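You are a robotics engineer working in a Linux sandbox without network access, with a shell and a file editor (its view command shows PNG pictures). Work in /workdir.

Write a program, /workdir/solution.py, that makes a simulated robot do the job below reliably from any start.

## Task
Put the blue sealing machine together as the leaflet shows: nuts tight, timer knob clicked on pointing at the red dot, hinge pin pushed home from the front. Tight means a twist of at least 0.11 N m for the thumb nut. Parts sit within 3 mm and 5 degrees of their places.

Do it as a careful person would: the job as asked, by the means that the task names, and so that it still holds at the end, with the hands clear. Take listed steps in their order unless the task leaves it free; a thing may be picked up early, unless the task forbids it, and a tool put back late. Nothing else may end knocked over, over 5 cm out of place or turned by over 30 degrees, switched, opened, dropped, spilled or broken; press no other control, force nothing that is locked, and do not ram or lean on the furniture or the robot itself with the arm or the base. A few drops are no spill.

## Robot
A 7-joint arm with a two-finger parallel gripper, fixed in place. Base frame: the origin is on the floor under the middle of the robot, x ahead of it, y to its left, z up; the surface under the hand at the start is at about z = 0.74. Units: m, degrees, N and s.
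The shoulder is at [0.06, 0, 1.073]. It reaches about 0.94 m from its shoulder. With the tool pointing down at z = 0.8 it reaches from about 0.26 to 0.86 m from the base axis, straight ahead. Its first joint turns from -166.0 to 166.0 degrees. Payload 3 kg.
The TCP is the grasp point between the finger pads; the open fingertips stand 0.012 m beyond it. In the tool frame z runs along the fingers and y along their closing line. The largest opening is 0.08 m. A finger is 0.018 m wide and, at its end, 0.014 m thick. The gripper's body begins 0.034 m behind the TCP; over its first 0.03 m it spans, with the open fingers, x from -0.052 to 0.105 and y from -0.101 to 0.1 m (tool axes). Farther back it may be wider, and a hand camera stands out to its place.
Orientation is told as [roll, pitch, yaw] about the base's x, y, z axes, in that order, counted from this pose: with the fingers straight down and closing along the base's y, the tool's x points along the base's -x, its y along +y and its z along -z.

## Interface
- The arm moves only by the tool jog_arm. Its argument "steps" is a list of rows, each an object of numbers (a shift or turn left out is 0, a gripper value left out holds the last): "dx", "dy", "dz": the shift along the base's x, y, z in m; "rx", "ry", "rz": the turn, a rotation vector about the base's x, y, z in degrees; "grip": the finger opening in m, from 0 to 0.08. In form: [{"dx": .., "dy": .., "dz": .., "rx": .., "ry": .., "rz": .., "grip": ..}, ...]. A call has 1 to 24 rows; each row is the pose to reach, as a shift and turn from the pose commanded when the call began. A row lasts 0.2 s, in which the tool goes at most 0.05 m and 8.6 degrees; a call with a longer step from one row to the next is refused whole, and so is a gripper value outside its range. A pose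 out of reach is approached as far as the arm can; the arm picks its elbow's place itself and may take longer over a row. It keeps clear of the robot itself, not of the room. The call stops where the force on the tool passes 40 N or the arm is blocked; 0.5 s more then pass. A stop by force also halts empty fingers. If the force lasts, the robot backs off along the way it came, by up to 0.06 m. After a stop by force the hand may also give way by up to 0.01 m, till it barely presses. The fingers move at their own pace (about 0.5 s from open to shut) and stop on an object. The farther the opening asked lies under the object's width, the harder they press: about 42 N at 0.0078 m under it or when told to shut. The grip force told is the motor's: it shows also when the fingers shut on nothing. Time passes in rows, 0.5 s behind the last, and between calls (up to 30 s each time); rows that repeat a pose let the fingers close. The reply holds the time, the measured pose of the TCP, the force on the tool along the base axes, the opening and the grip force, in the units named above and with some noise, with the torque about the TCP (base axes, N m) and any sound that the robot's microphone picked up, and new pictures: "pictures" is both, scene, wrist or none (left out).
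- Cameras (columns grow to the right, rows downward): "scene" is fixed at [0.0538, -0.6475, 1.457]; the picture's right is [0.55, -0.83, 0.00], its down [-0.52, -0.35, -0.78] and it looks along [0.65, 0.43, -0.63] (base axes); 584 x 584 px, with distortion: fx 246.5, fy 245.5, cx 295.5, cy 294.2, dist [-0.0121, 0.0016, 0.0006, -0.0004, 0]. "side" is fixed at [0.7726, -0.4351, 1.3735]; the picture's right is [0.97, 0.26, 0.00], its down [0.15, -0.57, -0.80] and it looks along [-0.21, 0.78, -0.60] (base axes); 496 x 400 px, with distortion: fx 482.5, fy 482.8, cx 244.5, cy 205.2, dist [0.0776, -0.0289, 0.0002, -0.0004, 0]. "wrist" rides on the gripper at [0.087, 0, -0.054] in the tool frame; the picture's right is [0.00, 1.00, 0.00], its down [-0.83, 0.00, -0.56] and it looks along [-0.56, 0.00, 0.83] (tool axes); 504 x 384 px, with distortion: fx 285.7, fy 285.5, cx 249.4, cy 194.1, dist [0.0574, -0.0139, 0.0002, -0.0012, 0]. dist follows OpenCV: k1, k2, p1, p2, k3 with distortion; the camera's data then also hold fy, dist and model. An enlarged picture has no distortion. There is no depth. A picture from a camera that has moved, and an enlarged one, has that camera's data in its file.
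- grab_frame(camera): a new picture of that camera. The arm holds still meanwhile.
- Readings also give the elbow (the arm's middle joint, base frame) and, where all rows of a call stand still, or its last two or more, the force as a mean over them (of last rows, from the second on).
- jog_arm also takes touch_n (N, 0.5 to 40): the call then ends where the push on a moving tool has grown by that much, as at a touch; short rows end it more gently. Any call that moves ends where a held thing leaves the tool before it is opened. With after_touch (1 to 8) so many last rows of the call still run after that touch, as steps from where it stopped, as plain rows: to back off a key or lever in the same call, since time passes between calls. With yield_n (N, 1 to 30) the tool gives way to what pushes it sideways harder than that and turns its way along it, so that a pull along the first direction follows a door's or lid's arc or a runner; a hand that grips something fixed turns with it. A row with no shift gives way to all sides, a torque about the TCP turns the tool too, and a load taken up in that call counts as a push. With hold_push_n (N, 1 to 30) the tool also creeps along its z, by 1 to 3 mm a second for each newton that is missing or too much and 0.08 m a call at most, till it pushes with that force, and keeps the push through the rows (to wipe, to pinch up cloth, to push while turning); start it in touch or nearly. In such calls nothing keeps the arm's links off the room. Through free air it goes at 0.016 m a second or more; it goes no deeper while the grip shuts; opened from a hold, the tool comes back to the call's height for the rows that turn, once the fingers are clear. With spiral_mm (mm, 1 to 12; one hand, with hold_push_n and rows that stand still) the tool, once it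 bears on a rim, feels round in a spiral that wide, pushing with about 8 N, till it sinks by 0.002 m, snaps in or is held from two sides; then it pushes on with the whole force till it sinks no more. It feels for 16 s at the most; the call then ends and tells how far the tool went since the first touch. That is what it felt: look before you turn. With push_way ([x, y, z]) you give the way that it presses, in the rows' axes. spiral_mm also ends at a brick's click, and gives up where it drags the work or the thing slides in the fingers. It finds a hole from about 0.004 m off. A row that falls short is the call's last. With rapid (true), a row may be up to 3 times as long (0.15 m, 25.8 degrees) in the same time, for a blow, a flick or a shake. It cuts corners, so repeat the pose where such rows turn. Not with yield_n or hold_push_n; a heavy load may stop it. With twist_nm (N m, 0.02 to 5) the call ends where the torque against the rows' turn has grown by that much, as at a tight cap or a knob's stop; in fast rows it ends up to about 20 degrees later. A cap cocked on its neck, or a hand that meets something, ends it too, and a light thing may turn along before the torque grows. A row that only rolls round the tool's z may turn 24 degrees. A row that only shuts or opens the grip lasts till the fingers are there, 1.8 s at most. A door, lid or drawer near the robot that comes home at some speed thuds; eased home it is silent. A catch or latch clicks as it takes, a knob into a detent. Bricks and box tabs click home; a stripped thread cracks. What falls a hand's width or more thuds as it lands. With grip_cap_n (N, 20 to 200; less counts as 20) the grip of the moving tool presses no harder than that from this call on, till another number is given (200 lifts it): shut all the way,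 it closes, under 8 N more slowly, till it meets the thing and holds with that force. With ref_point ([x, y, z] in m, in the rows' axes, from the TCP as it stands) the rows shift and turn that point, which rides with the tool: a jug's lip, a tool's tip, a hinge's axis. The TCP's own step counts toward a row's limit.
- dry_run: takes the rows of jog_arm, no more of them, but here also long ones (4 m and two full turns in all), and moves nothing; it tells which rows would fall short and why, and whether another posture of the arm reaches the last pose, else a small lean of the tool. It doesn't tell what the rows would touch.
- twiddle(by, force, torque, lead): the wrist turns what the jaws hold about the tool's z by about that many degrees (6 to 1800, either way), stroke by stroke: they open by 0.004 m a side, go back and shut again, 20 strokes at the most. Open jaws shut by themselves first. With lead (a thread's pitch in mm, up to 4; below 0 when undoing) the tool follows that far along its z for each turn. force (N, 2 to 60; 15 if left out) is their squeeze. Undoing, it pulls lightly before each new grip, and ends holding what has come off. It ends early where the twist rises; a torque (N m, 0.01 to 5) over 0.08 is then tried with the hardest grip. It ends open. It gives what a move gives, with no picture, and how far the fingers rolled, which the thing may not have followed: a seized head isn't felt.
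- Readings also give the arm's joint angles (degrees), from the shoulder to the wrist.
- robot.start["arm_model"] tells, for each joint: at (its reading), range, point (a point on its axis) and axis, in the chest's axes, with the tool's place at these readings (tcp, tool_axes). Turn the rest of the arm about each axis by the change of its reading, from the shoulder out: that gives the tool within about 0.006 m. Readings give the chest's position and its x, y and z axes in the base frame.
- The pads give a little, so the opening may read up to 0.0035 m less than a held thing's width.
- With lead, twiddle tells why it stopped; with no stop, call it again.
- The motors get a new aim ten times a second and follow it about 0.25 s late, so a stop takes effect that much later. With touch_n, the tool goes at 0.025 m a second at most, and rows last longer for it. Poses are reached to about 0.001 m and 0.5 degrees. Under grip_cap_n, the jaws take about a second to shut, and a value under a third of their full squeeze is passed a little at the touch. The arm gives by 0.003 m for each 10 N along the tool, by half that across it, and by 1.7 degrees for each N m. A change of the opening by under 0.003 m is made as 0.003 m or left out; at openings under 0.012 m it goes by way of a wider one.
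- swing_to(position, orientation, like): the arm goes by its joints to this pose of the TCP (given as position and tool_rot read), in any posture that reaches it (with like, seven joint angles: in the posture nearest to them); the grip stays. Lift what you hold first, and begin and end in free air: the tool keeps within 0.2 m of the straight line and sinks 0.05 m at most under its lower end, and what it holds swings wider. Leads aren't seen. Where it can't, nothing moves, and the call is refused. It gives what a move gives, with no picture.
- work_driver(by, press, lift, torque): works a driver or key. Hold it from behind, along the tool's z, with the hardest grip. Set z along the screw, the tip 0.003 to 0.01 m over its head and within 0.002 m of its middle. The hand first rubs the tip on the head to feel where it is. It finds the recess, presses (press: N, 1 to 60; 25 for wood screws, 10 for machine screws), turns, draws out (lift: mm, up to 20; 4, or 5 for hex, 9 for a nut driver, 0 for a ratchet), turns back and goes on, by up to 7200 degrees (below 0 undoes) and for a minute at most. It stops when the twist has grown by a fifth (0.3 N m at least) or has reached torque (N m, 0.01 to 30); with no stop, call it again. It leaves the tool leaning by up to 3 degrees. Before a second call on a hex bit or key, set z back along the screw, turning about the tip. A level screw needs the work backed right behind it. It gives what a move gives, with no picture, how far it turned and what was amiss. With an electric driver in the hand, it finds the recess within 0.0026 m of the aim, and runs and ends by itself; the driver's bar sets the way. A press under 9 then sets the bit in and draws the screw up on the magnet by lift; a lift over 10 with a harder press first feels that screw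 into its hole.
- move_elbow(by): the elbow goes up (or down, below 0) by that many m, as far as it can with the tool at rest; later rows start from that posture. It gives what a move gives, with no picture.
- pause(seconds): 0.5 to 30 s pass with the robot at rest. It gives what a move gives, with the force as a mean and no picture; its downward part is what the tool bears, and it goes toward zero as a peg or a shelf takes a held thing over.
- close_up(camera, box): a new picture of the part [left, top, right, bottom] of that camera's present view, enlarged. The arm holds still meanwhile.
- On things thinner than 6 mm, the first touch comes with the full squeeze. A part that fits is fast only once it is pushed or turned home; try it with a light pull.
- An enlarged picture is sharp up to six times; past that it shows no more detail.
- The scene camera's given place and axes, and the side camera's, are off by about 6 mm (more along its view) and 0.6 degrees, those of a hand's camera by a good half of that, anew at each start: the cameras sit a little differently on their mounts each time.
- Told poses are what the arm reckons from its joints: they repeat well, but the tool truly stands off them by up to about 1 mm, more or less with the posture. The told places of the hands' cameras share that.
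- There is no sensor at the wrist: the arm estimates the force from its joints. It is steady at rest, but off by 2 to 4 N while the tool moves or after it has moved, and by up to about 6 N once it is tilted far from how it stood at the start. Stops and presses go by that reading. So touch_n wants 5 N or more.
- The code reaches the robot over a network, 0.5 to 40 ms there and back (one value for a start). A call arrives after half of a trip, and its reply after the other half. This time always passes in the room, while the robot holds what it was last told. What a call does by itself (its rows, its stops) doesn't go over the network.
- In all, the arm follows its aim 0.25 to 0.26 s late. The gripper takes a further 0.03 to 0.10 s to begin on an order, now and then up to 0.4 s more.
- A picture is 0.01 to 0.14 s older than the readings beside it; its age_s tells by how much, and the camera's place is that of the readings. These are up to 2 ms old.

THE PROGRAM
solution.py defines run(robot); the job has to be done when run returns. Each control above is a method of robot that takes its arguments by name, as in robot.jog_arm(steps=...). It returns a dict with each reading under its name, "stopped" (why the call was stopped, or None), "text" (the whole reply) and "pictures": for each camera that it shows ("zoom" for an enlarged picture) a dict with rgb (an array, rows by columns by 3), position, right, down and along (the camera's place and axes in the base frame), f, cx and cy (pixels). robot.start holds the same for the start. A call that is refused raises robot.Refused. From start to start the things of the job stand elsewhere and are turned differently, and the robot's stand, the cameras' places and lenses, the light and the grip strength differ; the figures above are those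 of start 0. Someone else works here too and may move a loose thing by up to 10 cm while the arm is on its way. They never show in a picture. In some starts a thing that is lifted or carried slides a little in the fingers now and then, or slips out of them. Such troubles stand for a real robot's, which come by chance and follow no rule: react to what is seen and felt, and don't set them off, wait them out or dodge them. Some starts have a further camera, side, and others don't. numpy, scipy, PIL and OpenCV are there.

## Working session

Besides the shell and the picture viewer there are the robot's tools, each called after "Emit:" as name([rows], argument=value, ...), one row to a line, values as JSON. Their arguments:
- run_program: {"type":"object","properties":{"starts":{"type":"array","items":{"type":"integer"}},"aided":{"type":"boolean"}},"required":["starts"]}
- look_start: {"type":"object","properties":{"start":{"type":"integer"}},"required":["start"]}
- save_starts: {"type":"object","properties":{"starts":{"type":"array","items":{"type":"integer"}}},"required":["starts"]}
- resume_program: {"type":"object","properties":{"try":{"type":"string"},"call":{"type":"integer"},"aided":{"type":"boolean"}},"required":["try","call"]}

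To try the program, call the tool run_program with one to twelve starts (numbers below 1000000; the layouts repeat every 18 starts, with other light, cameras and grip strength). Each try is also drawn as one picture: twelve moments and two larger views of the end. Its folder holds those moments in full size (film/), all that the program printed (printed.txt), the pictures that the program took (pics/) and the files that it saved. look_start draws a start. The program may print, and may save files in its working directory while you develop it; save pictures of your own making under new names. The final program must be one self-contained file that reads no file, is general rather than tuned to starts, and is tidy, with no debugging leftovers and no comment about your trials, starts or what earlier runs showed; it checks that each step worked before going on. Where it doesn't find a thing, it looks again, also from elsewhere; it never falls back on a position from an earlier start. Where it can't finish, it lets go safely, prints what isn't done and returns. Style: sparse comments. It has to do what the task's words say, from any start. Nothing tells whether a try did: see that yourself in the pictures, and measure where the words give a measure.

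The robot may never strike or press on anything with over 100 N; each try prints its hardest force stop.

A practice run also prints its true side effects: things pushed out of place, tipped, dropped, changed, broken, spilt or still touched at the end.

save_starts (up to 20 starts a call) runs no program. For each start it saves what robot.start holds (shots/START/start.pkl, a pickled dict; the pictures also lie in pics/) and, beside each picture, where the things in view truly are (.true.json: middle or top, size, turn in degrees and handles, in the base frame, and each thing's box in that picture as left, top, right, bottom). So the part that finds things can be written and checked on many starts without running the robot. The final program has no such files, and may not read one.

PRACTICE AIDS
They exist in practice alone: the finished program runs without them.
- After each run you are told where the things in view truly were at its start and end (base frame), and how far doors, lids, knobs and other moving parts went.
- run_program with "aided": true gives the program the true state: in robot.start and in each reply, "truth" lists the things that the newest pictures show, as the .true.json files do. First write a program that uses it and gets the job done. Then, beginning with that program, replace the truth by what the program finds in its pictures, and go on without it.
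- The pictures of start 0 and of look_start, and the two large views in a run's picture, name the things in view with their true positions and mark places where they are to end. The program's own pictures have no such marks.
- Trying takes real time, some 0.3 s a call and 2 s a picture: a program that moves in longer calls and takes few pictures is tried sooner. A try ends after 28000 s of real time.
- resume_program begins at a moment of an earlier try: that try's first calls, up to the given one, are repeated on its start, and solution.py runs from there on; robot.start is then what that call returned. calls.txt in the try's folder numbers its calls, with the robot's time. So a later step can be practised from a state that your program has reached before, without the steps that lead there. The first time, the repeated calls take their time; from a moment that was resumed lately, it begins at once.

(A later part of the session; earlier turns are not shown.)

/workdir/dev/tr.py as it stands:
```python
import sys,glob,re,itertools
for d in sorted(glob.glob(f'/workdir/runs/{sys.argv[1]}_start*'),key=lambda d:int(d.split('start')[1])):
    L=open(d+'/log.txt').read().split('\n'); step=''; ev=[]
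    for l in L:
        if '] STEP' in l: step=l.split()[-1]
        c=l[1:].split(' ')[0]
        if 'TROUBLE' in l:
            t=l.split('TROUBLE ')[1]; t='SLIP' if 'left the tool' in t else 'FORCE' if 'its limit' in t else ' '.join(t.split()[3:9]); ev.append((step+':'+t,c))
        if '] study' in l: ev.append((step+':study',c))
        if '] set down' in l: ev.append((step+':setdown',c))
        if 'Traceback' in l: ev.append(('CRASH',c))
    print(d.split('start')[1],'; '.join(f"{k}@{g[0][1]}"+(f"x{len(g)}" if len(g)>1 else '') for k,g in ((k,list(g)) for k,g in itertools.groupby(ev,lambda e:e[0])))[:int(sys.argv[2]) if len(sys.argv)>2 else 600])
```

Emit:
run_program(starts=[100,101,102,103,104,105,106,107,108,109,110,111], aided=false)

```text
start 100: the program ran to its end; ended at 864 s after 726 calls; force stops 0; side effects: none; picture: runs/044_start100/film.png
truly, at the start (base frame, m): sealer base middle [0.794, 0.183, 0.788], turned -97.0 degrees; insulating bar middle [0.642, 0.549, 0.754], turned 5.0 degrees; heating wire middle [0.651, 0.458, 0.753], turned 5.0 degrees; wire cover middle [0.646, 0.503, 0.756], turned 5.0 degrees; clamp plate middle [0.639, 0.592, 0.753], turned 5.0 degrees; clamp plate middle [0.654, 0.417, 0.753], turned 5.0 degrees; pressing arm middle [0.531, 0.234, 0.755], turned -138.0 degrees; hinge pin middle [0.495, 0.053, 0.767], turned -57.0 degrees; thumb nut middle [0.698, 0.11, 0.747], turned 67.0 degrees; thumb nut middle [0.62, -0.066, 0.747], turned 64.0 degrees; thumb nut middle [0.704, 0.062, 0.747], turned 94.0 degrees; thumb nut middle [0.608, -0.011, 0.747], turned 76.0 degrees; timer knob middle [0.79, -0.028, 0.748], turned -17.0 degrees; pin block middle [0.495, 0.053, 0.761], turned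 -57.0 degrees; parts rest middle [0.646, 0.504, 0.746], turned -85.0 degrees
truly, at the end (base frame, m): sealer base middle [0.794, 0.184, 0.788], turned -97.0 degrees; insulating bar middle [0.791, 0.163, 0.8], turned 83.0 degrees; heating wire middle [0.791, 0.164, 0.804], turned 83.0 degrees; wire cover middle [0.791, 0.164, 0.802], turned 83.0 degrees; clamp plate middle [0.766, 0.166, 0.801], turned 83.0 degrees; clamp plate middle [0.816, 0.16, 0.801], turned 82.0 degrees; pressing arm middle [0.792, 0.172, 0.822], turned -98.0 degrees; hinge pin middle [0.805, 0.308, 0.825], turned -97.0 degrees; thumb nut middle [0.823, 0.215, 0.81], turned 82.0 degrees; thumb nut middle [0.773, 0.222, 0.81], turned 64.0 degrees; thumb nut middle [0.759, 0.112, 0.81], turned -77.0 degrees; thumb nut middle [0.809, 0.106, 0.81], turned 47.0 degrees; timer knob middle [0.748, 0.057, 0.807], turned -98.0 degrees; sealer leaflet middle [0.971, 0.201, 0.873], turned -89.0 degrees; parts rest middle [0.646, 0.504, 0.746], turned -85.0 degrees; pin block middle [0.495, 0.053, 0.761], turned -57.0 degrees

start 101: the program ran to its end; ended at 885 s after 740 calls; force stops 0; side effects: none; picture: runs/044_start101/film.png
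truly, at the start (base frame, m): sealer base middle [0.798, -0.021, 0.788], turned -91.0 degrees; insulating bar middle [0.782, 0.363, 0.754], turned -7.0 degrees; heating wire middle [0.771, 0.273, 0.753], turned -7.0 degrees; wire cover middle [0.777, 0.317, 0.756], turned -7.0 degrees; clamp plate middle [0.787, 0.406, 0.753], turned -7.0 degrees; clamp plate middle [0.766, 0.232, 0.753], turned -7.0 degrees; pressing arm middle [0.624, -0.034, 0.755], turned -93.0 degrees; hinge pin middle [0.504, -0.139, 0.767], turned -83.0 degrees; thumb nut middle [0.678, -0.176, 0.747], turned 74.0 degrees; thumb nut middle [0.66, -0.274, 0.747], turned 88.0 degrees; thumb nut middle [0.835, -0.201, 0.747], turned 78.0 degrees; thumb nut middle [0.711, -0.304, 0.747], turned 125.0 degrees; timer knob middle [0.73, -0.246, 0.748], turned 150.0 degrees; pin block middle [0.504, -0.14, 0.761], turned -83.0 degrees
truly, at the end (base frame, m): sealer base middle [0.795, -0.022, 0.788], turned -91.0 degrees; insulating bar middle [0.795, -0.041, 0.8], turned 89.0 degrees; heating wire middle [0.795, -0.042, 0.804], turned 89.0 degrees; wire cover middle [0.794, -0.041, 0.802], turned 89.0 degrees; clamp plate middle [0.77, -0.041, 0.801], turned 89.0 degrees; clamp plate middle [0.82, -0.042, 0.801], turned 89.0 degrees; pressing arm middle [0.795, -0.033, 0.822], turned -91.0 degrees; hinge pin middle [0.793, 0.103, 0.825], turned -91.0 degrees; thumb nut middle [0.819, -0.097, 0.81], turned 49.0 degrees; thumb nut middle [0.771, 0.014, 0.81], turned 77.0 degrees; thumb nut middle [0.768, -0.096, 0.81], turned 13.0 degrees; thumb nut middle [0.822, 0.013, 0.81], turned 63.0 degrees; timer knob middle [0.764, -0.152, 0.807], turned -91.0 degrees; sealer leaflet middle [0.972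, -0.003, 0.873], turned -90.0 degrees; parts rest middle [0.777, 0.318, 0.746], turned -97.0 degrees; pin block middle [0.504, -0.14, 0.761], turned -83.0 degrees

start 102: the program ran to its end; ended at 1075 s after 834 calls; force stops 0; side effects: none; picture: runs/044_start102/film.png
truly, at the start (base frame, m): sealer base middle [0.735, 0.113, 0.788], turned -93.0 degrees; insulating bar middle [0.732, 0.486, 0.754], turned -22.0 degrees; heating wire middle [0.697, 0.402, 0.753], turned -22.0 degrees; wire cover middle [0.714, 0.443, 0.756], turned -22.0 degrees; clamp plate middle [0.748, 0.525, 0.753], turned -22.0 degrees; clamp plate middle [0.682, 0.364, 0.753], turned -22.0 degrees; pressing arm middle [0.497, 0.192, 0.755], turned -150.0 degrees; hinge pin middle [0.515, -0.019, 0.767], turned -112.0 degrees; thumb nut middle [0.586, -0.005, 0.747], turned 93.0 degrees; thumb nut middle [0.508, -0.095, 0.747], turned 78.0 degrees; thumb nut middle [0.629, -0.099, 0.747], turned 93.0 degrees; thumb nut middle [0.815, -0.065, 0.747], turned 79.0 degrees; timer knob middle [0.737, -0.1, 0.748], turned 9.0 degrees; pin block middle [0.515, -0.019, 0.761], turned -112.0 degrees; tartlet insert middle [0.525, -0.266, 0.751], turned -91.0 degrees; short divider middle [0.6, -0.266, 0.759], turned -90.0 degrees
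truly, at the end (base frame, m): sealer base middle [0.733, 0.113, 0.788], turned -94.0 degrees; insulating bar middle [0.731, 0.092, 0.8], turned -94.0 degrees; heating wire middle [0.731, 0.092, 0.804], turned 86.0 degrees; wire cover middle [0.731, 0.093, 0.802], turned 86.0 degrees; clamp plate middle [0.707, 0.094, 0.801], turned 86.0 degrees; clamp plate middle [0.757, 0.09, 0.801], turned 86.0 degrees; pressing arm middle [0.732, 0.101, 0.822], turned -94.0 degrees; hinge pin middle [0.736, 0.237, 0.825], turned -94.0 degrees; thumb nut middle [0.71, 0.149, 0.81], turned 59.0 degrees; thumb nut middle [0.753, 0.036, 0.81], turned 7.0 degrees; thumb nut middle [0.761, 0.146, 0.81], turned 65.0 degrees; thumb nut middle [0.702, 0.039, 0.81], turned 123.0 degrees; timer knob middle [0.695, -0.016, 0.807], turned -93.0 degrees; sealer leaflet middle [0.924, 0.173, 0.873], turned -91.0 degrees; parts rest middle [0.715, 0.444, 0.746], turned -112.0 degrees; pin block middle [0.515, -0.019, 0.761], turned -112.0 degrees

start 103: the program ran to its end; ended at 881 s after 743 calls; force stops 0; side effects: none; picture: runs/044_start103/film.png
truly, at the start (base frame, m): sealer base middle [0.711, 0.101, 0.788], turned 80.0 degrees; insulating bar middle [0.671, 0.457, 0.754], turned 7.0 degrees; heating wire middle [0.683, 0.367, 0.753], turned 7.0 degrees; wire cover middle [0.677, 0.411, 0.756], turned 7.0 degrees; clamp plate middle [0.666, 0.5, 0.753], turned 7.0 degrees; clamp plate middle [0.688, 0.326, 0.753], turned 7.0 degrees; pressing arm middle [0.567, 0.076, 0.755], turned 95.0 degrees; hinge pin middle [0.542, -0.138, 0.767], turned -113.0 degrees; thumb nut middle [0.687, -0.093, 0.747], turned 98.0 degrees; thumb nut middle [0.799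, -0.178, 0.747], turned 98.0 degrees; thumb nut middle [0.739, -0.096, 0.747], turned 60.0 degrees; thumb nut middle [0.711, -0.207, 0.747], turned 120.0 degrees; timer knob middle [0.83, -0.134, 0.748], turned -11.0 degrees; pin block middle [0.542, -0.139, 0.761], turned -113.0 degrees
truly, at the end (base frame, m): sealer base middle [0.708, 0.102, 0.788], turned 80.0 degrees; insulating bar middle [0.712, 0.122, 0.8], turned 80.0 degrees; heating wire middle [0.712, 0.122, 0.804], turned 80.0 degrees; wire cover middle [0.711, 0.123, 0.802], turned 80.0 degrees; clamp plate middle [0.736, 0.118, 0.801], turned 80.0 degrees; clamp plate middle [0.687, 0.126, 0.801], turned 80.0 degrees; pressing arm middle [0.711, 0.114, 0.822], turned 80.0 degrees; hinge pin middle [0.692, -0.021, 0.825], turned 80.0 degrees; thumb nut middle [0.696, 0.18, 0.81], turned 41.0 degrees; thumb nut middle [0.746, 0.172, 0.81], turned 100.0 degrees; thumb nut middle [0.677, 0.072, 0.81], turned 162.0 degrees; thumb nut middle [0.728, 0.063, 0.81], turned 113.0 degrees; timer knob middle [0.759, 0.226, 0.807], turned 79.0 degrees; pin block middle [0.542, -0.139, 0.761], turned -113.0 degrees; sealer leaflet middle [0.944, 0.134, 0.873], turned -92.0 degrees; short divider middle [0.65, -0.316, 0.759], turned -90.0 degrees

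start 104: the program ran to its end; ended at 876 s after 723 calls; force stops 0; side effects: none; picture: runs/044_start104/film.png
truly, at the start (base frame, m): sealer base middle [0.778, 0.097, 0.788], turned -102.0 degrees; insulating bar middle [0.756, 0.436, 0.754], turned -1.0 degrees; heating wire middle [0.754, 0.345, 0.753], turned -1.0 degrees; wire cover middle [0.755, 0.39, 0.756], turned -1.0 degrees; clamp plate middle [0.757, 0.479, 0.753], turned -1.0 degrees; clamp plate middle [0.753, 0.304, 0.753], turned -1.0 degrees; pressing arm middle [0.603, 0.093, 0.755], turned -66.0 degrees; hinge pin middle [0.68, -0.217, 0.767], turned -88.0 degrees; thumb nut middle [0.625, -0.098, 0.747], turned 63.0 degrees; thumb nut middle [0.572, -0.129, 0.747], turned 108.0 degrees; thumb nut middle [0.682, -0.144, 0.747], turned 105.0 degrees; thumb nut middle [0.724, -0.114, 0.747], turned 126.0 degrees; timer knob middle [0.813, -0.094, 0.748], turned -65.0 degrees; pin block middle [0.68, -0.218, 0.761], turned -88.0 degrees; short divider middle [0.65, -0.316, 0.759], turned -90.0 degrees; tartlet insert middle [0.575, -0.316, 0.751], turned -91.0 degrees
truly, at the end (base frame, m): sealer base middle [0.778, 0.096, 0.788], turned -102.0 degrees; insulating bar middle [0.774, 0.077, 0.8], turned 78.0 degrees; heating wire middle [0.773, 0.077, 0.804], turned 78.0 degrees; wire cover middle [0.774, 0.077, 0.802], turned 78.0 degrees; clamp plate middle [0.749, 0.082, 0.801], turned 78.0 degrees; clamp plate middle [0.799, 0.071, 0.801], turned 78.0 degrees; pressing arm middle [0.775, 0.085, 0.822], turned -102.0 degrees; hinge pin middle [0.799, 0.22, 0.825], turned -102.0 degrees; thumb nut middle [0.76, 0.136, 0.81], turned 85.0 degrees;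 thumb nut middle [0.787, 0.018, 0.81], turned 103.0 degrees; thumb nut middle [0.81, 0.125, 0.81], turned 48.0 degrees; thumb nut middle [0.737, 0.028, 0.81], turned 56.0 degrees; timer knob middle [0.723, -0.026, 0.807], turned -101.0 degrees; parts rest middle [0.755, 0.391, 0.746], turned -91.0 degrees; sealer leaflet middle [0.968, 0.092, 0.873], turned -90.0 degrees

start 105: the program ran to its end; ended at 861 s after 721 calls; force stops 0; side effects: none; picture: runs/044_start105/film.png
truly, at the start (base frame, m): sealer base middle [0.698, 0.226, 0.788], turned -98.0 degrees; insulating bar middle [0.624, 0.594, 0.754], turned 7.0 degrees; heating wire middle [0.636, 0.504, 0.753], turned 7.0 degrees; wire cover middle [0.63, 0.548, 0.756], turned 7.0 degrees; clamp plate middle [0.619, 0.637, 0.753], turned 7.0 degrees; clamp plate middle [0.641, 0.463, 0.753], turned 7.0 degrees; pressing arm middle [0.458, 0.278, 0.755], turned -159.0 degrees; hinge pin middle [0.507, 0.024, 0.767], turned -102.0 degrees; thumb nut middle [0.564, 0.106, 0.747], turned 126.0 degrees; thumb nut middle [0.621, 0.029, 0.747], turned 118.0 degrees; thumb nut middle [0.69, 0.044, 0.747], turned 69.0 degrees; thumb nut middle [0.672, -0.023, 0.747], turned 114.0 degrees; timer knob middle [0.801, 0.049, 0.748], turned -155.0 degrees; pin block middle [0.507, 0.023, 0.761], turned -102.0 degrees; tartlet insert middle [0.525, -0.166, 0.751], turned -91.0 degrees; short divider middle [0.6, -0.166, 0.759], turned -90.0 degrees
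truly, at the end (base frame, m): sealer base middle [0.697, 0.226, 0.788], turned -98.0 degrees; insulating bar middle [0.695, 0.206, 0.8], turned 82.0 degrees; heating wire middle [0.695, 0.206, 0.804], turned 82.0 degrees; wire cover middle [0.695, 0.206, 0.802], turned 82.0 degrees; clamp plate middle [0.669, 0.209, 0.801], turned 82.0 degrees; clamp plate middle [0.719, 0.202, 0.801], turned 82.0 degrees; pressing arm middle [0.696, 0.214, 0.822], turned -98.0 degrees; hinge pin middle [0.71, 0.351, 0.825], turned -98.0 degrees; thumb nut middle [0.712, 0.148, 0.81], turned 90.0 degrees; thumb nut middle [0.677, 0.264, 0.81], turned 137.0 degrees; thumb nut middle [0.661, 0.155, 0.81], turned 170.0 degrees; thumb nut middle [0.727, 0.257, 0.81], turned 95.0 degrees; timer knob middle [0.65, 0.1, 0.807], turned -98.0 degrees; sealer leaflet middle [0.91, 0.358, 0.873], turned -84.0 degrees; parts rest middle [0.63, 0.549, 0.746], turned -83.0 degrees; pin block middle [0.507, 0.024, 0.761], turned -102.0 degrees

start 106: the program ran to its end; ended at 1145 s after 890 calls; force stops 0; side effects: none; picture: runs/044_start106/film.png
truly, at the start (base frame, m): sealer base middle [0.744, 0.343, 0.788], turned 92.0 degrees; insulating bar middle [0.566, 0.663, 0.754], turned 2.0 degrees; heating wire middle [0.569, 0.572, 0.753], turned 2.0 degrees; wire cover middle [0.567, 0.617, 0.756], turned 2.0 degrees; clamp plate middle [0.565, 0.706, 0.753], turned 2.0 degrees; clamp plate middle [0.57, 0.532, 0.753], turned 2.0 degrees; pressing arm middle [0.519, 0.348, 0.755], turned -145.0 degrees; hinge pin middle [0.517, 0.188, 0.767], turned -114.0 degrees; thumb nut middle [0.649, 0.206, 0.747], turned 94.0 degrees; thumb nut middle [0.616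, 0.108, 0.747], turned 84.0 degrees; thumb nut middle [0.627, 0.159, 0.747], turned 88.0 degrees; thumb nut middle [0.574, 0.115, 0.747], turned 43.0 degrees; timer knob middle [0.716, 0.086, 0.748], turned -82.0 degrees; pin block middle [0.517, 0.187, 0.761], turned -114.0 degrees
truly, at the end (base frame, m): sealer base middle [0.744, 0.343, 0.788], turned 92.0 degrees; insulating bar middle [0.744, 0.363, 0.8], turned 92.0 degrees; heating wire middle [0.744, 0.363, 0.804], turned 92.0 degrees; wire cover middle [0.744, 0.364, 0.802], turned 92.0 degrees; clamp plate middle [0.769, 0.364, 0.801], turned 91.0 degrees; clamp plate middle [0.718, 0.362, 0.801], turned 92.0 degrees; pressing arm middle [0.743, 0.355, 0.822], turned 91.0 degrees; hinge pin middle [0.752, 0.219, 0.825], turned 92.0 degrees; thumb nut middle [0.767, 0.419, 0.81], turned 52.0 degrees; thumb nut middle [0.77, 0.309, 0.81], turned -1.0 degrees; thumb nut middle [0.719, 0.308, 0.81], turned 76.0 degrees; thumb nut middle [0.716, 0.417, 0.81], turned 10.0 degrees; timer knob middle [0.769, 0.475, 0.807], turned 93.0 degrees; pin block middle [0.517, 0.187, 0.761], turned -114.0 degrees; sealer leaflet middle [0.915, 0.356, 0.873], turned -87.0 degrees; long divider middle [0.68, -0.066, 0.759], turned -90.0 degrees

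start 107: the program ran to its end; ended at 976 s after 815 calls; force stops 0; side effects: none; picture: runs/044_start107/film.png
truly, at the start (base frame, m): sealer base middle [0.721, 0.131, 0.788], turned -101.0 degrees; insulating bar middle [0.624, 0.508, 0.754], turned 21.0 degrees; heating wire middle [0.657, 0.423, 0.753], turned 21.0 degrees; wire cover middle [0.64, 0.465, 0.756], turned 21.0 degrees; clamp plate middle [0.608, 0.548, 0.753], turned 21.0 degrees; clamp plate middle [0.672, 0.385, 0.753], turned 21.0 degrees; pressing arm middle [0.546, 0.151, 0.755], turned -83.0 degrees; hinge pin middle [0.452, 0.013, 0.767], turned -96.0 degrees; thumb nut middle [0.6, -0.07, 0.747], turned 85.0 degrees; thumb nut middle [0.491, -0.083, 0.747], turned -97.0 degrees; thumb nut middle [0.616, 0.011, 0.747], turned 86.0 degrees; thumb nut middle [0.708, -0.133, 0.747], turned 124.0 degrees; timer knob middle [0.791, -0.075, 0.748], turned 100.0 degrees; pin block middle [0.452, 0.012, 0.761], turned -96.0 degrees
truly, at the end (base frame, m): sealer base middle [0.716, 0.132, 0.788], turned -102.0 degrees; insulating bar middle [0.711, 0.113, 0.8], turned 78.0 degrees; heating wire middle [0.711, 0.113, 0.804], turned 78.0 degrees; wire cover middle [0.711, 0.114, 0.802], turned 78.0 degrees; clamp plate middle [0.686, 0.118, 0.801], turned 78.0 degrees; clamp plate middle [0.735, 0.107, 0.801], turned 78.0 degrees; pressing arm middle [0.713, 0.121, 0.822], turned -103.0 degrees; hinge pin middle [0.738, 0.256, 0.825], turned -103.0 degrees; thumb nut middle [0.698, 0.172, 0.81], turned 68.0 degrees; thumb nut middle [0.725, 0.053, 0.81], turned -128.0 degrees; thumb nut middle [0.748, 0.161, 0.81], turned -89.0 degrees; thumb nut middle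 [0.675, 0.064, 0.81], turned 80.0 degrees; timer knob middle [0.659, 0.01, 0.807], turned -102.0 degrees; sealer leaflet middle [0.923, 0.181, 0.873], turned -93.0 degrees; parts rest middle [0.64, 0.466, 0.746], turned -69.0 degrees; pin block middle [0.452, 0.013, 0.761], turned -96.0 degrees

start 108: the program ran to its end; ended at 872 s after 739 calls; force stops 0; side effects: none; picture: runs/044_start108/film.png
truly, at the start (base frame, m): sealer base middle [0.695, 0.237, 0.788], turned -102.0 degrees; insulating bar middle [0.605, 0.602, 0.754], turned 13.0 degrees; heating wire middle [0.626, 0.514, 0.753], turned 13.0 degrees; wire cover middle [0.616, 0.558, 0.756], turned 13.0 degrees; clamp plate middle [0.596, 0.644, 0.753], turned 13.0 degrees; clamp plate middle [0.635, 0.474, 0.753], turned 13.0 degrees; pressing arm middle [0.471, 0.321, 0.755], turned -85.0 degrees; hinge pin middle [0.485, 0.109, 0.767], turned -60.0 degrees; thumb nut middle [0.556, 0.1, 0.747], turned 87.0 degrees; thumb nut middle [0.585, 0.045, 0.747], turned 86.0 degrees; thumb nut middle [0.65, 0.011, 0.747], turned 88.0 degrees; thumb nut middle [0.607, -0.009, 0.747], turned 116.0 degrees; timer knob middle [0.834, 0.109, 0.748], turned -80.0 degrees; pin block middle [0.485, 0.108, 0.761], turned -60.0 degrees
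truly, at the end (base frame, m): sealer base middle [0.695, 0.237, 0.788], turned -102.0 degrees; insulating bar middle [0.691, 0.217, 0.8], turned 78.0 degrees; heating wire middle [0.691, 0.217, 0.804], turned 78.0 degrees; wire cover middle [0.691, 0.217, 0.802], turned 78.0 degrees; clamp plate middle [0.666, 0.222, 0.801], turned 78.0 degrees; clamp plate middle [0.715, 0.211, 0.801], turned 78.0 degrees; pressing arm middle [0.693, 0.225, 0.822], turned -102.0 degrees; hinge pin middle [0.717, 0.359, 0.825], turned -102.0 degrees; thumb nut middle [0.704, 0.158, 0.81], turned 87.0 degrees; thumb nut middle [0.677, 0.276, 0.81], turned 87.0 degrees; thumb nut middle [0.654, 0.169, 0.81], turned 55.0 degrees; thumb nut middle [0.727, 0.265, 0.81], turned 95.0 degrees; timer knob middle [0.639, 0.115, 0.807], turned -102.0 degrees; sealer leaflet middle [0.908, 0.366, 0.873], turned -83.0 degrees; parts rest middle [0.615, 0.559, 0.746], turned -77.0 degrees; pin block middle [0.485, 0.109, 0.761], turned -60.0 degrees

start 109: the program ran to its end; ended at 921 s after 761 calls; force stops 0; side effects: none; picture: runs/044_start109/film.png
truly, at the start (base frame, m): sealer base middle [0.793, 0.1, 0.788], turned -88.0 degrees; insulating bar middle [0.721, 0.46, 0.754], turned -7.0 degrees; heating wire middle [0.71, 0.369, 0.753], turned -7.0 degrees; wire cover middle [0.715, 0.414, 0.756], turned -7.0 degrees; clamp plate middle [0.726, 0.502, 0.753], turned -7.0 degrees; clamp plate middle [0.705, 0.328, 0.753], turned -7.0 degrees; pressing arm middle [0.57, 0.099, 0.755], turned -131.0 degrees; hinge pin middle [0.582, -0.143, 0.767], turned -75.0 degrees; thumb nut middle [0.598, -0.064, 0.747], turned -91.0 degrees; thumb nut middle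 [0.646, -0.158, 0.747], turned 78.0 degrees; thumb nut middle [0.654, -0.099, 0.747], turned 115.0 degrees; thumb nut middle [0.709, -0.069, 0.747], turned 89.0 degrees; timer knob middle [0.784, -0.103, 0.748], turned -63.0 degrees; tartlet insert middle [0.575, -0.316, 0.751], turned -91.0 degrees; pin block middle [0.582, -0.143, 0.761], turned -75.0 degrees; short divider middle [0.65, -0.316, 0.759], turned -90.0 degrees
truly, at the end (base frame, m): sealer base middle [0.794, 0.099, 0.788], turned -88.0 degrees; insulating bar middle [0.795, 0.079, 0.8], turned 92.0 degrees; heating wire middle [0.795, 0.079, 0.804], turned 92.0 degrees; wire cover middle [0.795, 0.079, 0.802], turned 92.0 degrees; clamp plate middle [0.77, 0.078, 0.801], turned 92.0 degrees; clamp plate middle [0.821, 0.08, 0.801], turned 92.0 degrees; pressing arm middle [0.795, 0.088, 0.822], turned -88.0 degrees; hinge pin middle [0.785, 0.224, 0.825], turned -88.0 degrees; thumb nut middle [0.822, 0.025, 0.81], turned -155.0 degrees; thumb nut middle [0.818, 0.135, 0.81], turned 61.0 degrees; thumb nut middle [0.767, 0.134, 0.81], turned 99.0 degrees; thumb nut middle [0.771, 0.024, 0.81], turned -7.0 degrees; timer knob middle [0.769, -0.032, 0.807], turned -88.0 degrees; parts rest middle [0.715, 0.415, 0.746], turned -97.0 degrees; sealer leaflet middle [0.967, 0.06, 0.873], turned -86.0 degrees; pin block middle [0.582, -0.143, 0.761], turned -75.0 degrees

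start 110: the program ran to its end; ended at 902 s after 734 calls; force stops 0; side effects: none; picture: runs/044_start110/film.png
truly, at the start (base frame, m): sealer base middle [0.446, 0.659, 0.788], turned -48.0 degrees; insulating bar middle [0.132, 0.749, 0.754], turned 48.0 degrees; heating wire middle [0.2, 0.688, 0.753], turned 48.0 degrees; wire cover middle [0.167, 0.718, 0.756], turned 48.0 degrees; clamp plate middle [0.101, 0.778, 0.753], turned 48.0 degrees; clamp plate middle [0.23, 0.661, 0.753], turned 48.0 degrees; pressing arm middle [0.295, 0.504, 0.755], turned -165.0 degrees; hinge pin middle [0.508, 0.438, 0.767], turned -66.0 degrees; thumb nut middle [0.425, 0.448, 0.747], turned 140.0 degrees; thumb nut middle [0.571, 0.372, 0.747], turned 155.0 degrees; thumb nut middle [0.667, 0.583, 0.747], turned 104.0 degrees; thumb nut middle [0.621, 0.597, 0.747], turned -119.0 degrees; timer knob middle [0.67, 0.511, 0.748], turned 34.0 degrees; parts rest middle [0.166, 0.719, 0.746], turned -42.0 degrees; pin block middle [0.508, 0.438, 0.761], turned -66.0 degrees
truly, at the end (base frame, m): sealer base middle [0.446, 0.659, 0.788], turned -48.0 degrees; insulating bar middle [0.459, 0.644, 0.8], turned 132.0 degrees; heating wire middle [0.459, 0.644, 0.804], turned 132.0 degrees; wire cover middle [0.458, 0.644, 0.802], turned 132.0 degrees; clamp plate middle [0.44, 0.627, 0.801], turned 131.0 degrees; clamp plate middle [0.478, 0.66, 0.801], turned 132.0 degrees; pressing arm middle [0.454, 0.651, 0.822], turned -49.0 degrees; hinge pin middle [0.359, 0.75, 0.825], turned -48.0 degrees; thumb nut middle [0.515, 0.62, 0.81], turned 170.0 degrees; thumb nut middle [0.403, 0.668, 0.81], turned 126.0 degrees; thumb nut middle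 [0.477, 0.586, 0.81], turned 128.0 degrees; thumb nut middle [0.442, 0.702, 0.81], turned -97.0 degrees; timer knob middle [0.511, 0.542, 0.807], turned -48.0 degrees; parts rest middle [0.166, 0.719, 0.746], turned -42.0 degrees; sealer leaflet middle [0.545, 0.875, 0.873], turned -53.0 degrees; pin block middle [0.506, 0.438, 0.761], turned -66.0 degrees

start 111: the program ran to its end; ended at 961 s after 761 calls; force stops 0; side effects: none; picture: runs/044_start111/film.png
truly, at the start (base frame, m): sealer base middle [0.491, 0.127, 0.788], turned 84.0 degrees; insulating bar middle [0.652, 0.52, 0.754], turned -14.0 degrees; heating wire middle [0.629, 0.431, 0.753], turned -14.0 degrees; wire cover middle [0.64, 0.475, 0.756], turned -14.0 degrees; clamp plate middle [0.663, 0.561, 0.753], turned -14.0 degrees; clamp plate middle [0.619, 0.392, 0.753], turned -14.0 degrees; pressing arm middle [0.753, 0.168, 0.755], turned -111.0 degrees; hinge pin middle [0.615, 0.004, 0.767], turned -72.0 degrees; thumb nut middle [0.654, 0.08, 0.747], turned 65.0 degrees; thumb nut middle [0.687, -0.069, 0.747], turned 78.0 degrees; thumb nut middle [0.737, -0.012, 0.747], turned 21.0 degrees; thumb nut middle [0.855, -0.072, 0.747], turned 123.0 degrees; timer knob middle [0.891, -0.029, 0.748], turned -171.0 degrees; tartlet insert middle [0.575, -0.216, 0.751], turned -91.0 degrees; pin block middle [0.616, 0.004, 0.761], turned -72.0 degrees; short divider middle [0.65, -0.216, 0.759], turned -90.0 degrees
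truly, at the end (base frame, m): sealer base middle [0.489, 0.127, 0.788], turned 84.0 degrees; insulating bar middle [0.491, 0.147, 0.8], turned 84.0 degrees; heating wire middle [0.491, 0.147, 0.804], turned 84.0 degrees; wire cover middle [0.491, 0.148, 0.802], turned 83.0 degrees; clamp plate middle [0.516, 0.144, 0.801], turned 84.0 degrees; clamp plate middle [0.467, 0.15, 0.801], turned 84.0 degrees; pressing arm middle [0.491, 0.139, 0.822], turned 83.0 degrees; hinge pin middle [0.48, 0.003, 0.825], turned 84.0 degrees; thumb nut middle [0.472, 0.205, 0.81], turned 34.0 degrees; thumb nut middle [0.511, 0.09, 0.81], turned 62.0 degrees; thumb nut middle [0.46, 0.095, 0.81], turned -7.0 degrees; thumb nut middle [0.523, 0.199, 0.81], turned 125.0 degrees; timer knob middle [0.532, 0.254, 0.807], turned 84.0 degrees; pin block middle [0.615, 0.004, 0.761], turned -72.0 degrees; tartlet insert middle [0.575, -0.216, 0.751], turned -91.0 degrees; short divider middle [0.65, -0.216, 0.759], turned -90.0 degrees
```

```bash
cd /workdir; python dev/tr.py 044; ls runs/044_start100 | grep -v '^v0\|^ck'; cat runs/044_start*/printed.txt; grep -h "tighten" runs/044_start10[02]/log.txt | cut -c1-260; grep -oh "heard:[^|]*" runs/044_start*/replies.txt | sort | uniq -c | sort -rn | head
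```

```text
100 
101 nut:doesn't show as it should@376; nut:study@385; nut:setdown@513
102 bar:something beside the insulating bar@29x3; bar:setdown@57; cover:study@128x2; plate:setdown@206; arm:study@772
103 arm:setdown@678
104 
105 
106 bar:setdown@30; plate:setdown@146; nut:SLIP@306; nut:study@315; nut:setdown@324; nut:study@343; nut:setdown@353; nut:study@365
107 cover:doesn't go down@97x2; cover:setdown@117; cover:doesn't go down@142; knob:study@689; pin:study@781
108 
109 arm:SLIP@695; arm:study@702
110 
111 arm:setdown@684; arm:doesn't show as it should@695; arm:study@702
calls.txt
film
film.png
log.txt
pics
printed.txt
replies.pkl
replies.txt
solution.py
[249 t301] tighten [(17.1, -0.19), (17.1, -0.14), (17.1, -0.19), (17.1, -0.02), (17.1, -0.1), (17.1, -0.21), (17.1, -0.12), (17.1, -0.03), (17.1, -0.06), (17.1, -0.11), (17.1, 0.01), (17.1, -0.1), (17.1, 0.01), (17.1, -0.12), (17.1, -0.2), (17.1, -0.12)] 31.80
[267 t320] tighten [(16.3, 0.03), (16.3, 0.04), (16.7, 0.05), (16.7, 0.03), (16.0, -0.16), (16.0, 0.11), (16.0, 0.15), (16.7, 0.16), (16.7, -0.03)] 32.20 False
[367 t438] tighten [(17.1, -0.13), (17.1, -0.01), (17.1, -0.15), (17.1, -0.17), (17.1, -0.2), (17.1, -0.32), (17.1, -0.12), (17.1, -0.05), (17.1, 0.0), (17.1, -0.15), (17.1, -0.07), (17.1, 0.05), (17.1, -0.03), (17.1, -0.11), (17.1, 0.02), (17.1, -0.11)] 31.50
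[388 t463] tighten [(16.3, 0.0), (16.7, 0.0), (16.7, 0.12), (16.3, 0.01), (16.0, 0.01), (16.0, 0.09), (16.7, 0.13), (16.7, 0.08)] 31.80 False
[494 t600] tighten [(16.7, 0.1), (16.0, -0.09), (16.0, -0.02), (16.0, 0.27), (16.7, -0.04), (16.7, 0.07)] 32.20 False
[600 t732] tighten [(16.0, -0.08), (16.0, -0.02), (16.0, 0.07), (16.0, -0.05), (16.0, -0.13), (16.0, -0.05), (16.0, -0.03), (16.0, 0.02), (16.0, -0.14), (16.0, -0.09), (16.0, -0.19), (16.0, -0.07), (16.0, -0.12), (16.0, -0.2), (16.0, 0.0), (16.0, -0.09)] 32.10
[617 t751] tighten [(16.7, 0.09), (16.7, -0.02), (16.0, -0.08), (16.0, -0.09), (16.0, 0.07), (16.0, 0.22), (16.7, 0.21), (16.7, 0.05)] 32.10 False
[334 t465] tighten [(16.0, -0.1), (16.0, 0.01), (16.0, 0.18), (16.0, -0.06), (16.0, 0.37), (16.0, 0.15), (16.0, 0.07), (16.0, 0.03), (16.0, -0.13), (16.0, 0.08), (16.0, -0.01), (16.0, -0.11), (16.0, 0.14), (16.0, -0.07), (16.0, 0.19), (16.0, 0.02)] 42.00 False
[355 t490] tighten [(16.8, 0.36), (16.8, 0.29), (16.8, -0.1), (16.0, 0.02), (16.0, 0.24), (16.4, 0.36), (16.8, 0.29), (16.8, -0.12)] 42.10 False
[455 t607] tighten [(16.0, -0.06), (16.0, 0.01), (16.0, -0.01), (16.0, -0.04), (16.0, 0.04), (16.0, -0.05), (16.0, 0.26), (16.0, 0.23), (16.0, 0.03), (16.0, 0.13), (16.0, 0.14), (16.0, 0.2), (16.0, -0.05), (16.0, 0.06), (16.0, 0.03), (16.0, 0.09)] 42.00 False
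[472 t626] tighten [(16.8, 0.18), (16.8, 0.03), (16.0, 0.08), (16.0, 0.4), (16.0, 0.46), (16.0, 0.39), (16.8, 0.39), (16.8, 0.24)] 42.00 False
[572 t745] tighten [(16.0, 0.1), (16.0, 0.14), (16.0, 0.08), (16.0, 0.08), (16.0, -0.09), (16.0, -0.08), (16.0, 0.24), (16.0, 0.22), (16.0, 0.05), (16.0, 0.0), (16.0, -0.08), (16.0, 0.04), (16.0, 0.06), (16.0, 0.03), (16.0, -0.04), (16.0, 0.24)] 41.40 False
[592 t768] tighten [(16.8, 0.2), (16.4, 0.14), (16.0, 0.06), (15.6, 0.11), (16.0, 0.5), (16.4, 0.35), (16.8, 0.23)] 41.70 False
[695 t899] tighten [(16.8, 0.07), (16.8, 0.04), (16.8, 0.09), (16.8, 0.0), (16.8, 0.02), (16.8, 0.13), (16.8, 0.05), (16.8, -0.12), (16.8, 0.02), (16.8, 0.03), (16.8, 0.26), (16.8, 0.07), (16.8, -0.01), (16.8, 0.13), (16.8, 0.19), (16.8, 0.0)] 42.30 False
[713 t922] tighten [(16.0, 0.29), (16.0, 0.32), (16.0, 0.57), (16.8, 0.32), (16.8, 0.27)] 41.90 False
     12 heard: snap
      1 heard: thud 
```

View /workdir/runs/044_start102/film.png

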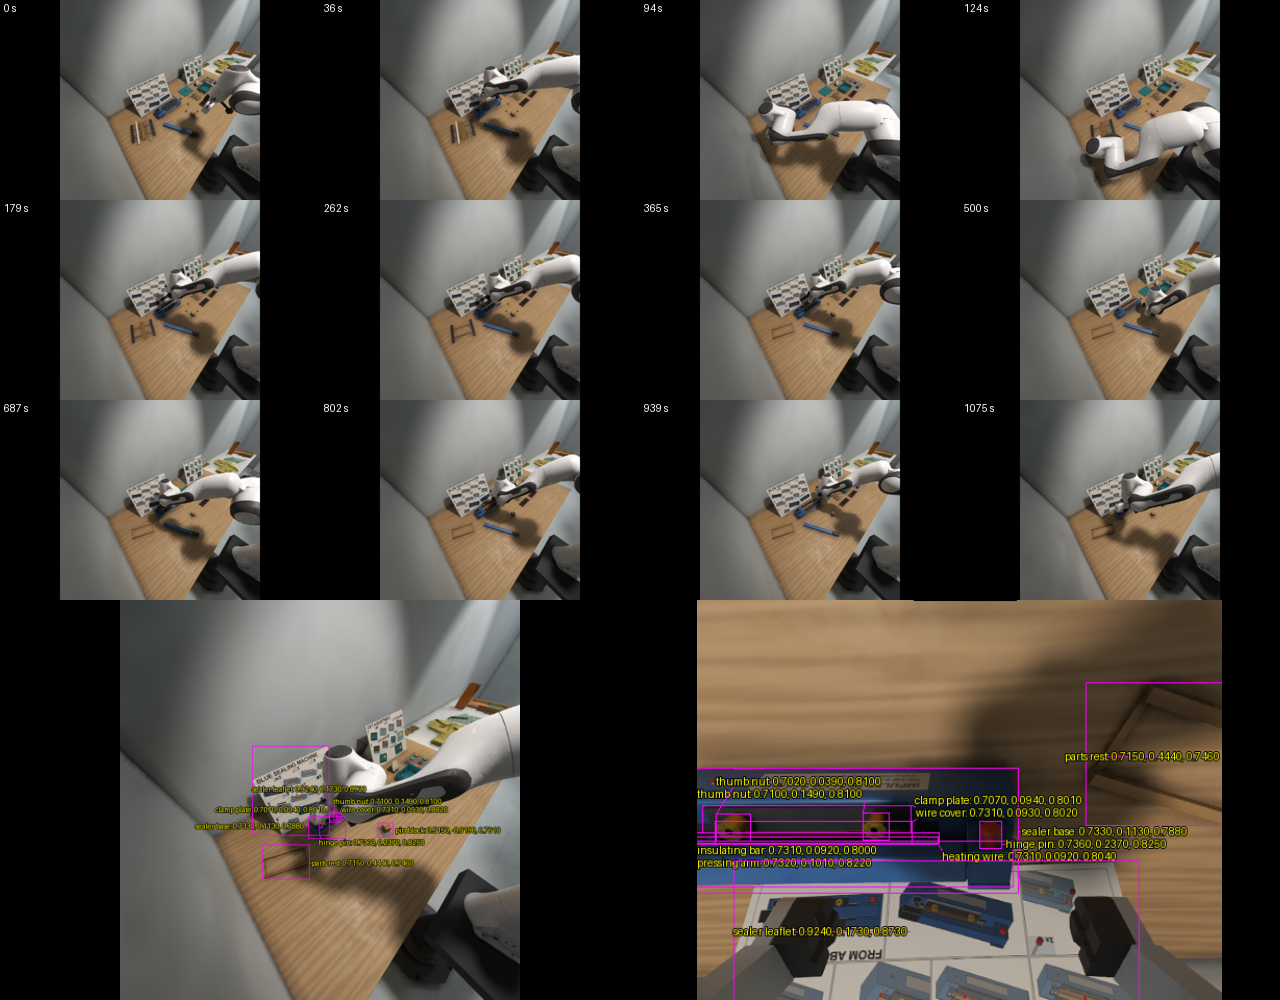

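```bash
cd /workdir; grep '^\[' runs/044_start102/log.txt | awk -F'[[ ]' '$2<=75' | cut -c1-190; sed -n 1,400p runs/044_start102/replies.txt | awk '$1>=27 && $1<=30' | cut -c1-420
```

```text
[22 t36] calib [ 0.93 -0.43  0.61  0.08 -0.12  0.06] [ 0.7  -0.28 -0.12] 0.90 [0.89, 0.87, 0.96, 0.9, 0.8, 0.87, 0.79] <734.9 94.1 799.2|r0.0 p-0.1 y-93.0>
[22 t36]    survey leaflet <830.0 175.7 741.2|r-0.0 p0.1 y-90.5> moved <-1.1 -0.6 -1.1|r-0.0 p-0.0 y-0.7> 0.94
[22 t36] wall 1222 [0. 1.] 645.10
[22 t36] wall 759 [1.   0.01] 1051.00
[22 t36] wall 147 [ 0.7  -0.71] 992.98
[22 t36] STEP 13 insulating bar
[24 t62]    merit_of bar <732.3 486.4 752.9|r-0.0 p-0.0 y157.6> moved <0.1 -0.3 -0.0|r-0.0 p-0.0 y0.1> 0.91
[24 t62] confirm insulating bar <732.3 486.4 752.9|r-0.0 p-0.0 y157.6> 0.91 <732.3 486.4 752.9|r-0.0 p-0.0 y157.6> 0.92
[24 t62]    confirm plate <748.5 526.3 753.1|r0.0 p-0.0 y157.4> moved <-0.3 -0.7 -0.1|r0.0 p-0.0 y0.1> 0.72
[27 t65]    take bar <732.2 486.5 752.7|r-0.1 p0.1 y157.6> moved <0.1 -0.0 -0.2|r-0.1 p0.1 y-0.0> 0.82
[27 t65]    take bar <732.2 486.5 752.7|r-0.1 p0.2 y157.6> moved <0.0 -0.0 -0.0|r-0.0 p0.0 y-0.0> 0.97
[29 t68] TROUBLE the fingers met something beside the insulating bar
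[29 t68] STEP 13 insulating bar
[32 t75]    merit_of bar <732.6 486.6 752.6|r-0.1 p0.1 y157.6> moved <-0.3 -0.3 -0.1|r-0.0 p-0.0 y-0.0> 0.88
[32 t75] confirm insulating bar <732.6 486.6 752.6|r-0.1 p0.1 y157.6> 0.88 <732.6 486.7 752.5|r-0.1 p0.1 y157.6> 0.89
[32 t75]    confirm plate <748.8 526.2 753.0|r0.0 p-0.0 y157.5> moved <-0.3 -0.0 -0.2|r0.0 p0.0 y0.2> 0.82
[36 t82]    take bar <732.6 487.3 751.6|r-0.2 p0.2 y157.5> moved <0.2 -0.6 -0.9|r-0.1 p0.1 y-0.1> 0.83
[36 t82]    take bar <732.6 487.3 751.6|r-0.2 p0.2 y157.5> moved <0.0 -0.0 -0.0|r-0.0 p-0.0 y-0.0> 0.79
[38 t85] TROUBLE the fingers met something beside the insulating bar
[38 t85] STEP 13 insulating bar
[42 t96]    merit_of bar <732.7 486.6 751.8|r-0.2 p0.3 y157.6> moved <-0.3 0.7 0.2|r-0.0 p0.1 y0.1> 0.94
[42 t96] confirm insulating bar <732.7 486.6 751.8|r-0.2 p0.3 y157.6> 0.94 <732.6 486.5 752.1|r-0.2 p0.2 y157.6> 0.95
[42 t96]    confirm plate <748.9 526.3 752.9|r0.0 p-0.1 y157.6> moved <-0.1 -0.1 -0.1|r0.0 p-0.0 y0.0> 0.71
[45 t99]    take bar <732.4 486.5 752.7|r-0.2 p0.2 y157.6> moved <0.2 0.1 0.6|r-0.0 p-0.0 y0.0> 0.94
[45 t99]    take bar <732.4 486.5 752.8|r-0.2 p0.2 y157.6> moved <0.0 0.0 0.0|r0.0 p0.0 y0.0> 0.98
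[47 t102] TROUBLE the fingers met something beside the insulating bar
[47 t102] STEP 13 insulating bar
[50 t108]    merit_of bar <732.6 486.6 752.7|r-0.2 p0.2 y157.5> moved <-0.2 -0.1 -0.1|r-0.0 p-0.0 y-0.1> 0.93
[50 t108] confirm insulating bar <732.6 486.6 752.7|r-0.2 p0.2 y157.5> 0.93 <732.6 486.6 752.7|r-0.2 p0.2 y157.5> 0.93
[50 t108]    confirm plate <748.9 526.3 752.8|r0.0 p-0.0 y157.6> moved <-0.0 -0.0 -0.0|r0.0 p0.0 y0.1> 0.85
[54 t115]    take bar <732.7 486.9 752.6|r-0.2 p-0.0 y157.5> moved <0.0 -0.3 -0.0|r0.0 p-0.2 y0.1> 0.94
[54 t115]    take bar <732.7 486.9 752.7|r-0.2 p-0.1 y157.6> moved <0.0 -0.0 0.0|r0.0 p-0.1 y0.0> 1.00
[57 t119] take insulating bar hold <61.1 0.0 8.4|r0.0 p6.0 y0.0> 0 err <0.5 -0.3 -0.0|r-0.1 p0.0 y-0.1> 12.80 41.40 slack 9.25
[57 t119] set down <552.7 511.5 752.5|r-0.1 p6.0 y87.4> <550.0 450.0 744.1|r0.0 p0.0 y87.6>
[63 t130]    merit_of bar <549.6 449.9 740.9|r-0.0 p0.0 y87.4> moved <-0.6 -0.2 -0.1|r-0.0 p0.0 y0.1> 1.00
[63 t130] confirm insulating bar <549.6 449.9 740.9|r-0.0 p0.0 y87.4> 1.00 <549.6 450.1 740.6|r0.0 p0.0 y87.4> 1.00
[66 t132]    take bar <549.7 450.5 740.7|r-0.0 p0.1 y87.4> moved <0.6 -0.1 -0.2|r-0.0 p0.1 y-0.0> 0.74
[66 t132]    take bar <549.7 450.5 740.7|r-0.0 p0.1 y87.4> moved <0.0 -0.0 0.0|r-0.0 p-0.0 y-0.0> 0.68
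[70 t137] take insulating bar hold <-22.0 -0.0 10.6|r-0.0 p0.0 y-0.0> 0 err <0.1 -0.2 0.6|r0.0 p-0.0 y-0.0> 12.80 41.40 slack 145.59
[74 t141]    refit_held bar <734.2 94.3 861.6|r0.2 p-0.0 y87.2> moved <0.4 0.2 0.7|r0.0 p-0.3 y0.2> 1.00
[74 t141]    refit_base base <735.0 94.3 799.1|r0.0 p-0.1 y-92.9> moved <-0.2 0.1 -0.1|r0.0 p-0.0 y0.1> 0.95
28 jog_arm {} 1 t: 66.3 | position: [0.7044, 0.484, 0.7827] | tool_rot: [0.3, -12.5, -22.5] | wrist_force: [-0.3, 0.5, -0.2] | torque: [-0.12, 0.24, -0.04] | grip_width: 0.0448 | finger_force: 0.0 | joint angles: [47.6, 70.9, -16.9, 51.5, 6.0, 52.9, 61.9] | joints allow a turn about the tool's z of: [60.0, -280.0]
29 jog_arm {'touch_n': 7} 6 t: 67.7 | position: [0.7042, 0.4845, 0.7747] | tool_rot: [0.1, -12.4, -22.5] | wrist_force: [-1.6, 0.0, 2.2] | torque: [-0.2, 0.13, 0.02] | grip_width: 0.0448 | finger_force: 0.4 | joint angles: [47.4, 72.2, -16.8, 50.1, 5.9, 53.1, 62.0] | joints allow a turn about the tool's z of: [60.0, -280.0] | stopped in row 5: the force on the tool changed by as much as was asked; the commanded pose 
30 jog_arm {} 1 t: 71.3 | position: [0.7043, 0.4845, 0.7748] | tool_rot: [0.2, -12.4, -22.5] | wrist_force: [-1.5, 0.3, 1.1] | mean force: [-1.47, 0.23, 1.17] | torque: [-0.18, 0.12, 0.0] | grip_width: 0.0528 | finger_force: 0.0 | joint angles: [47.4, 72.2, -16.7, 50.2, 5.9, 53.0, 62.0] | joints allow a turn about the tool's z of: [60.0, -280.0]
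```

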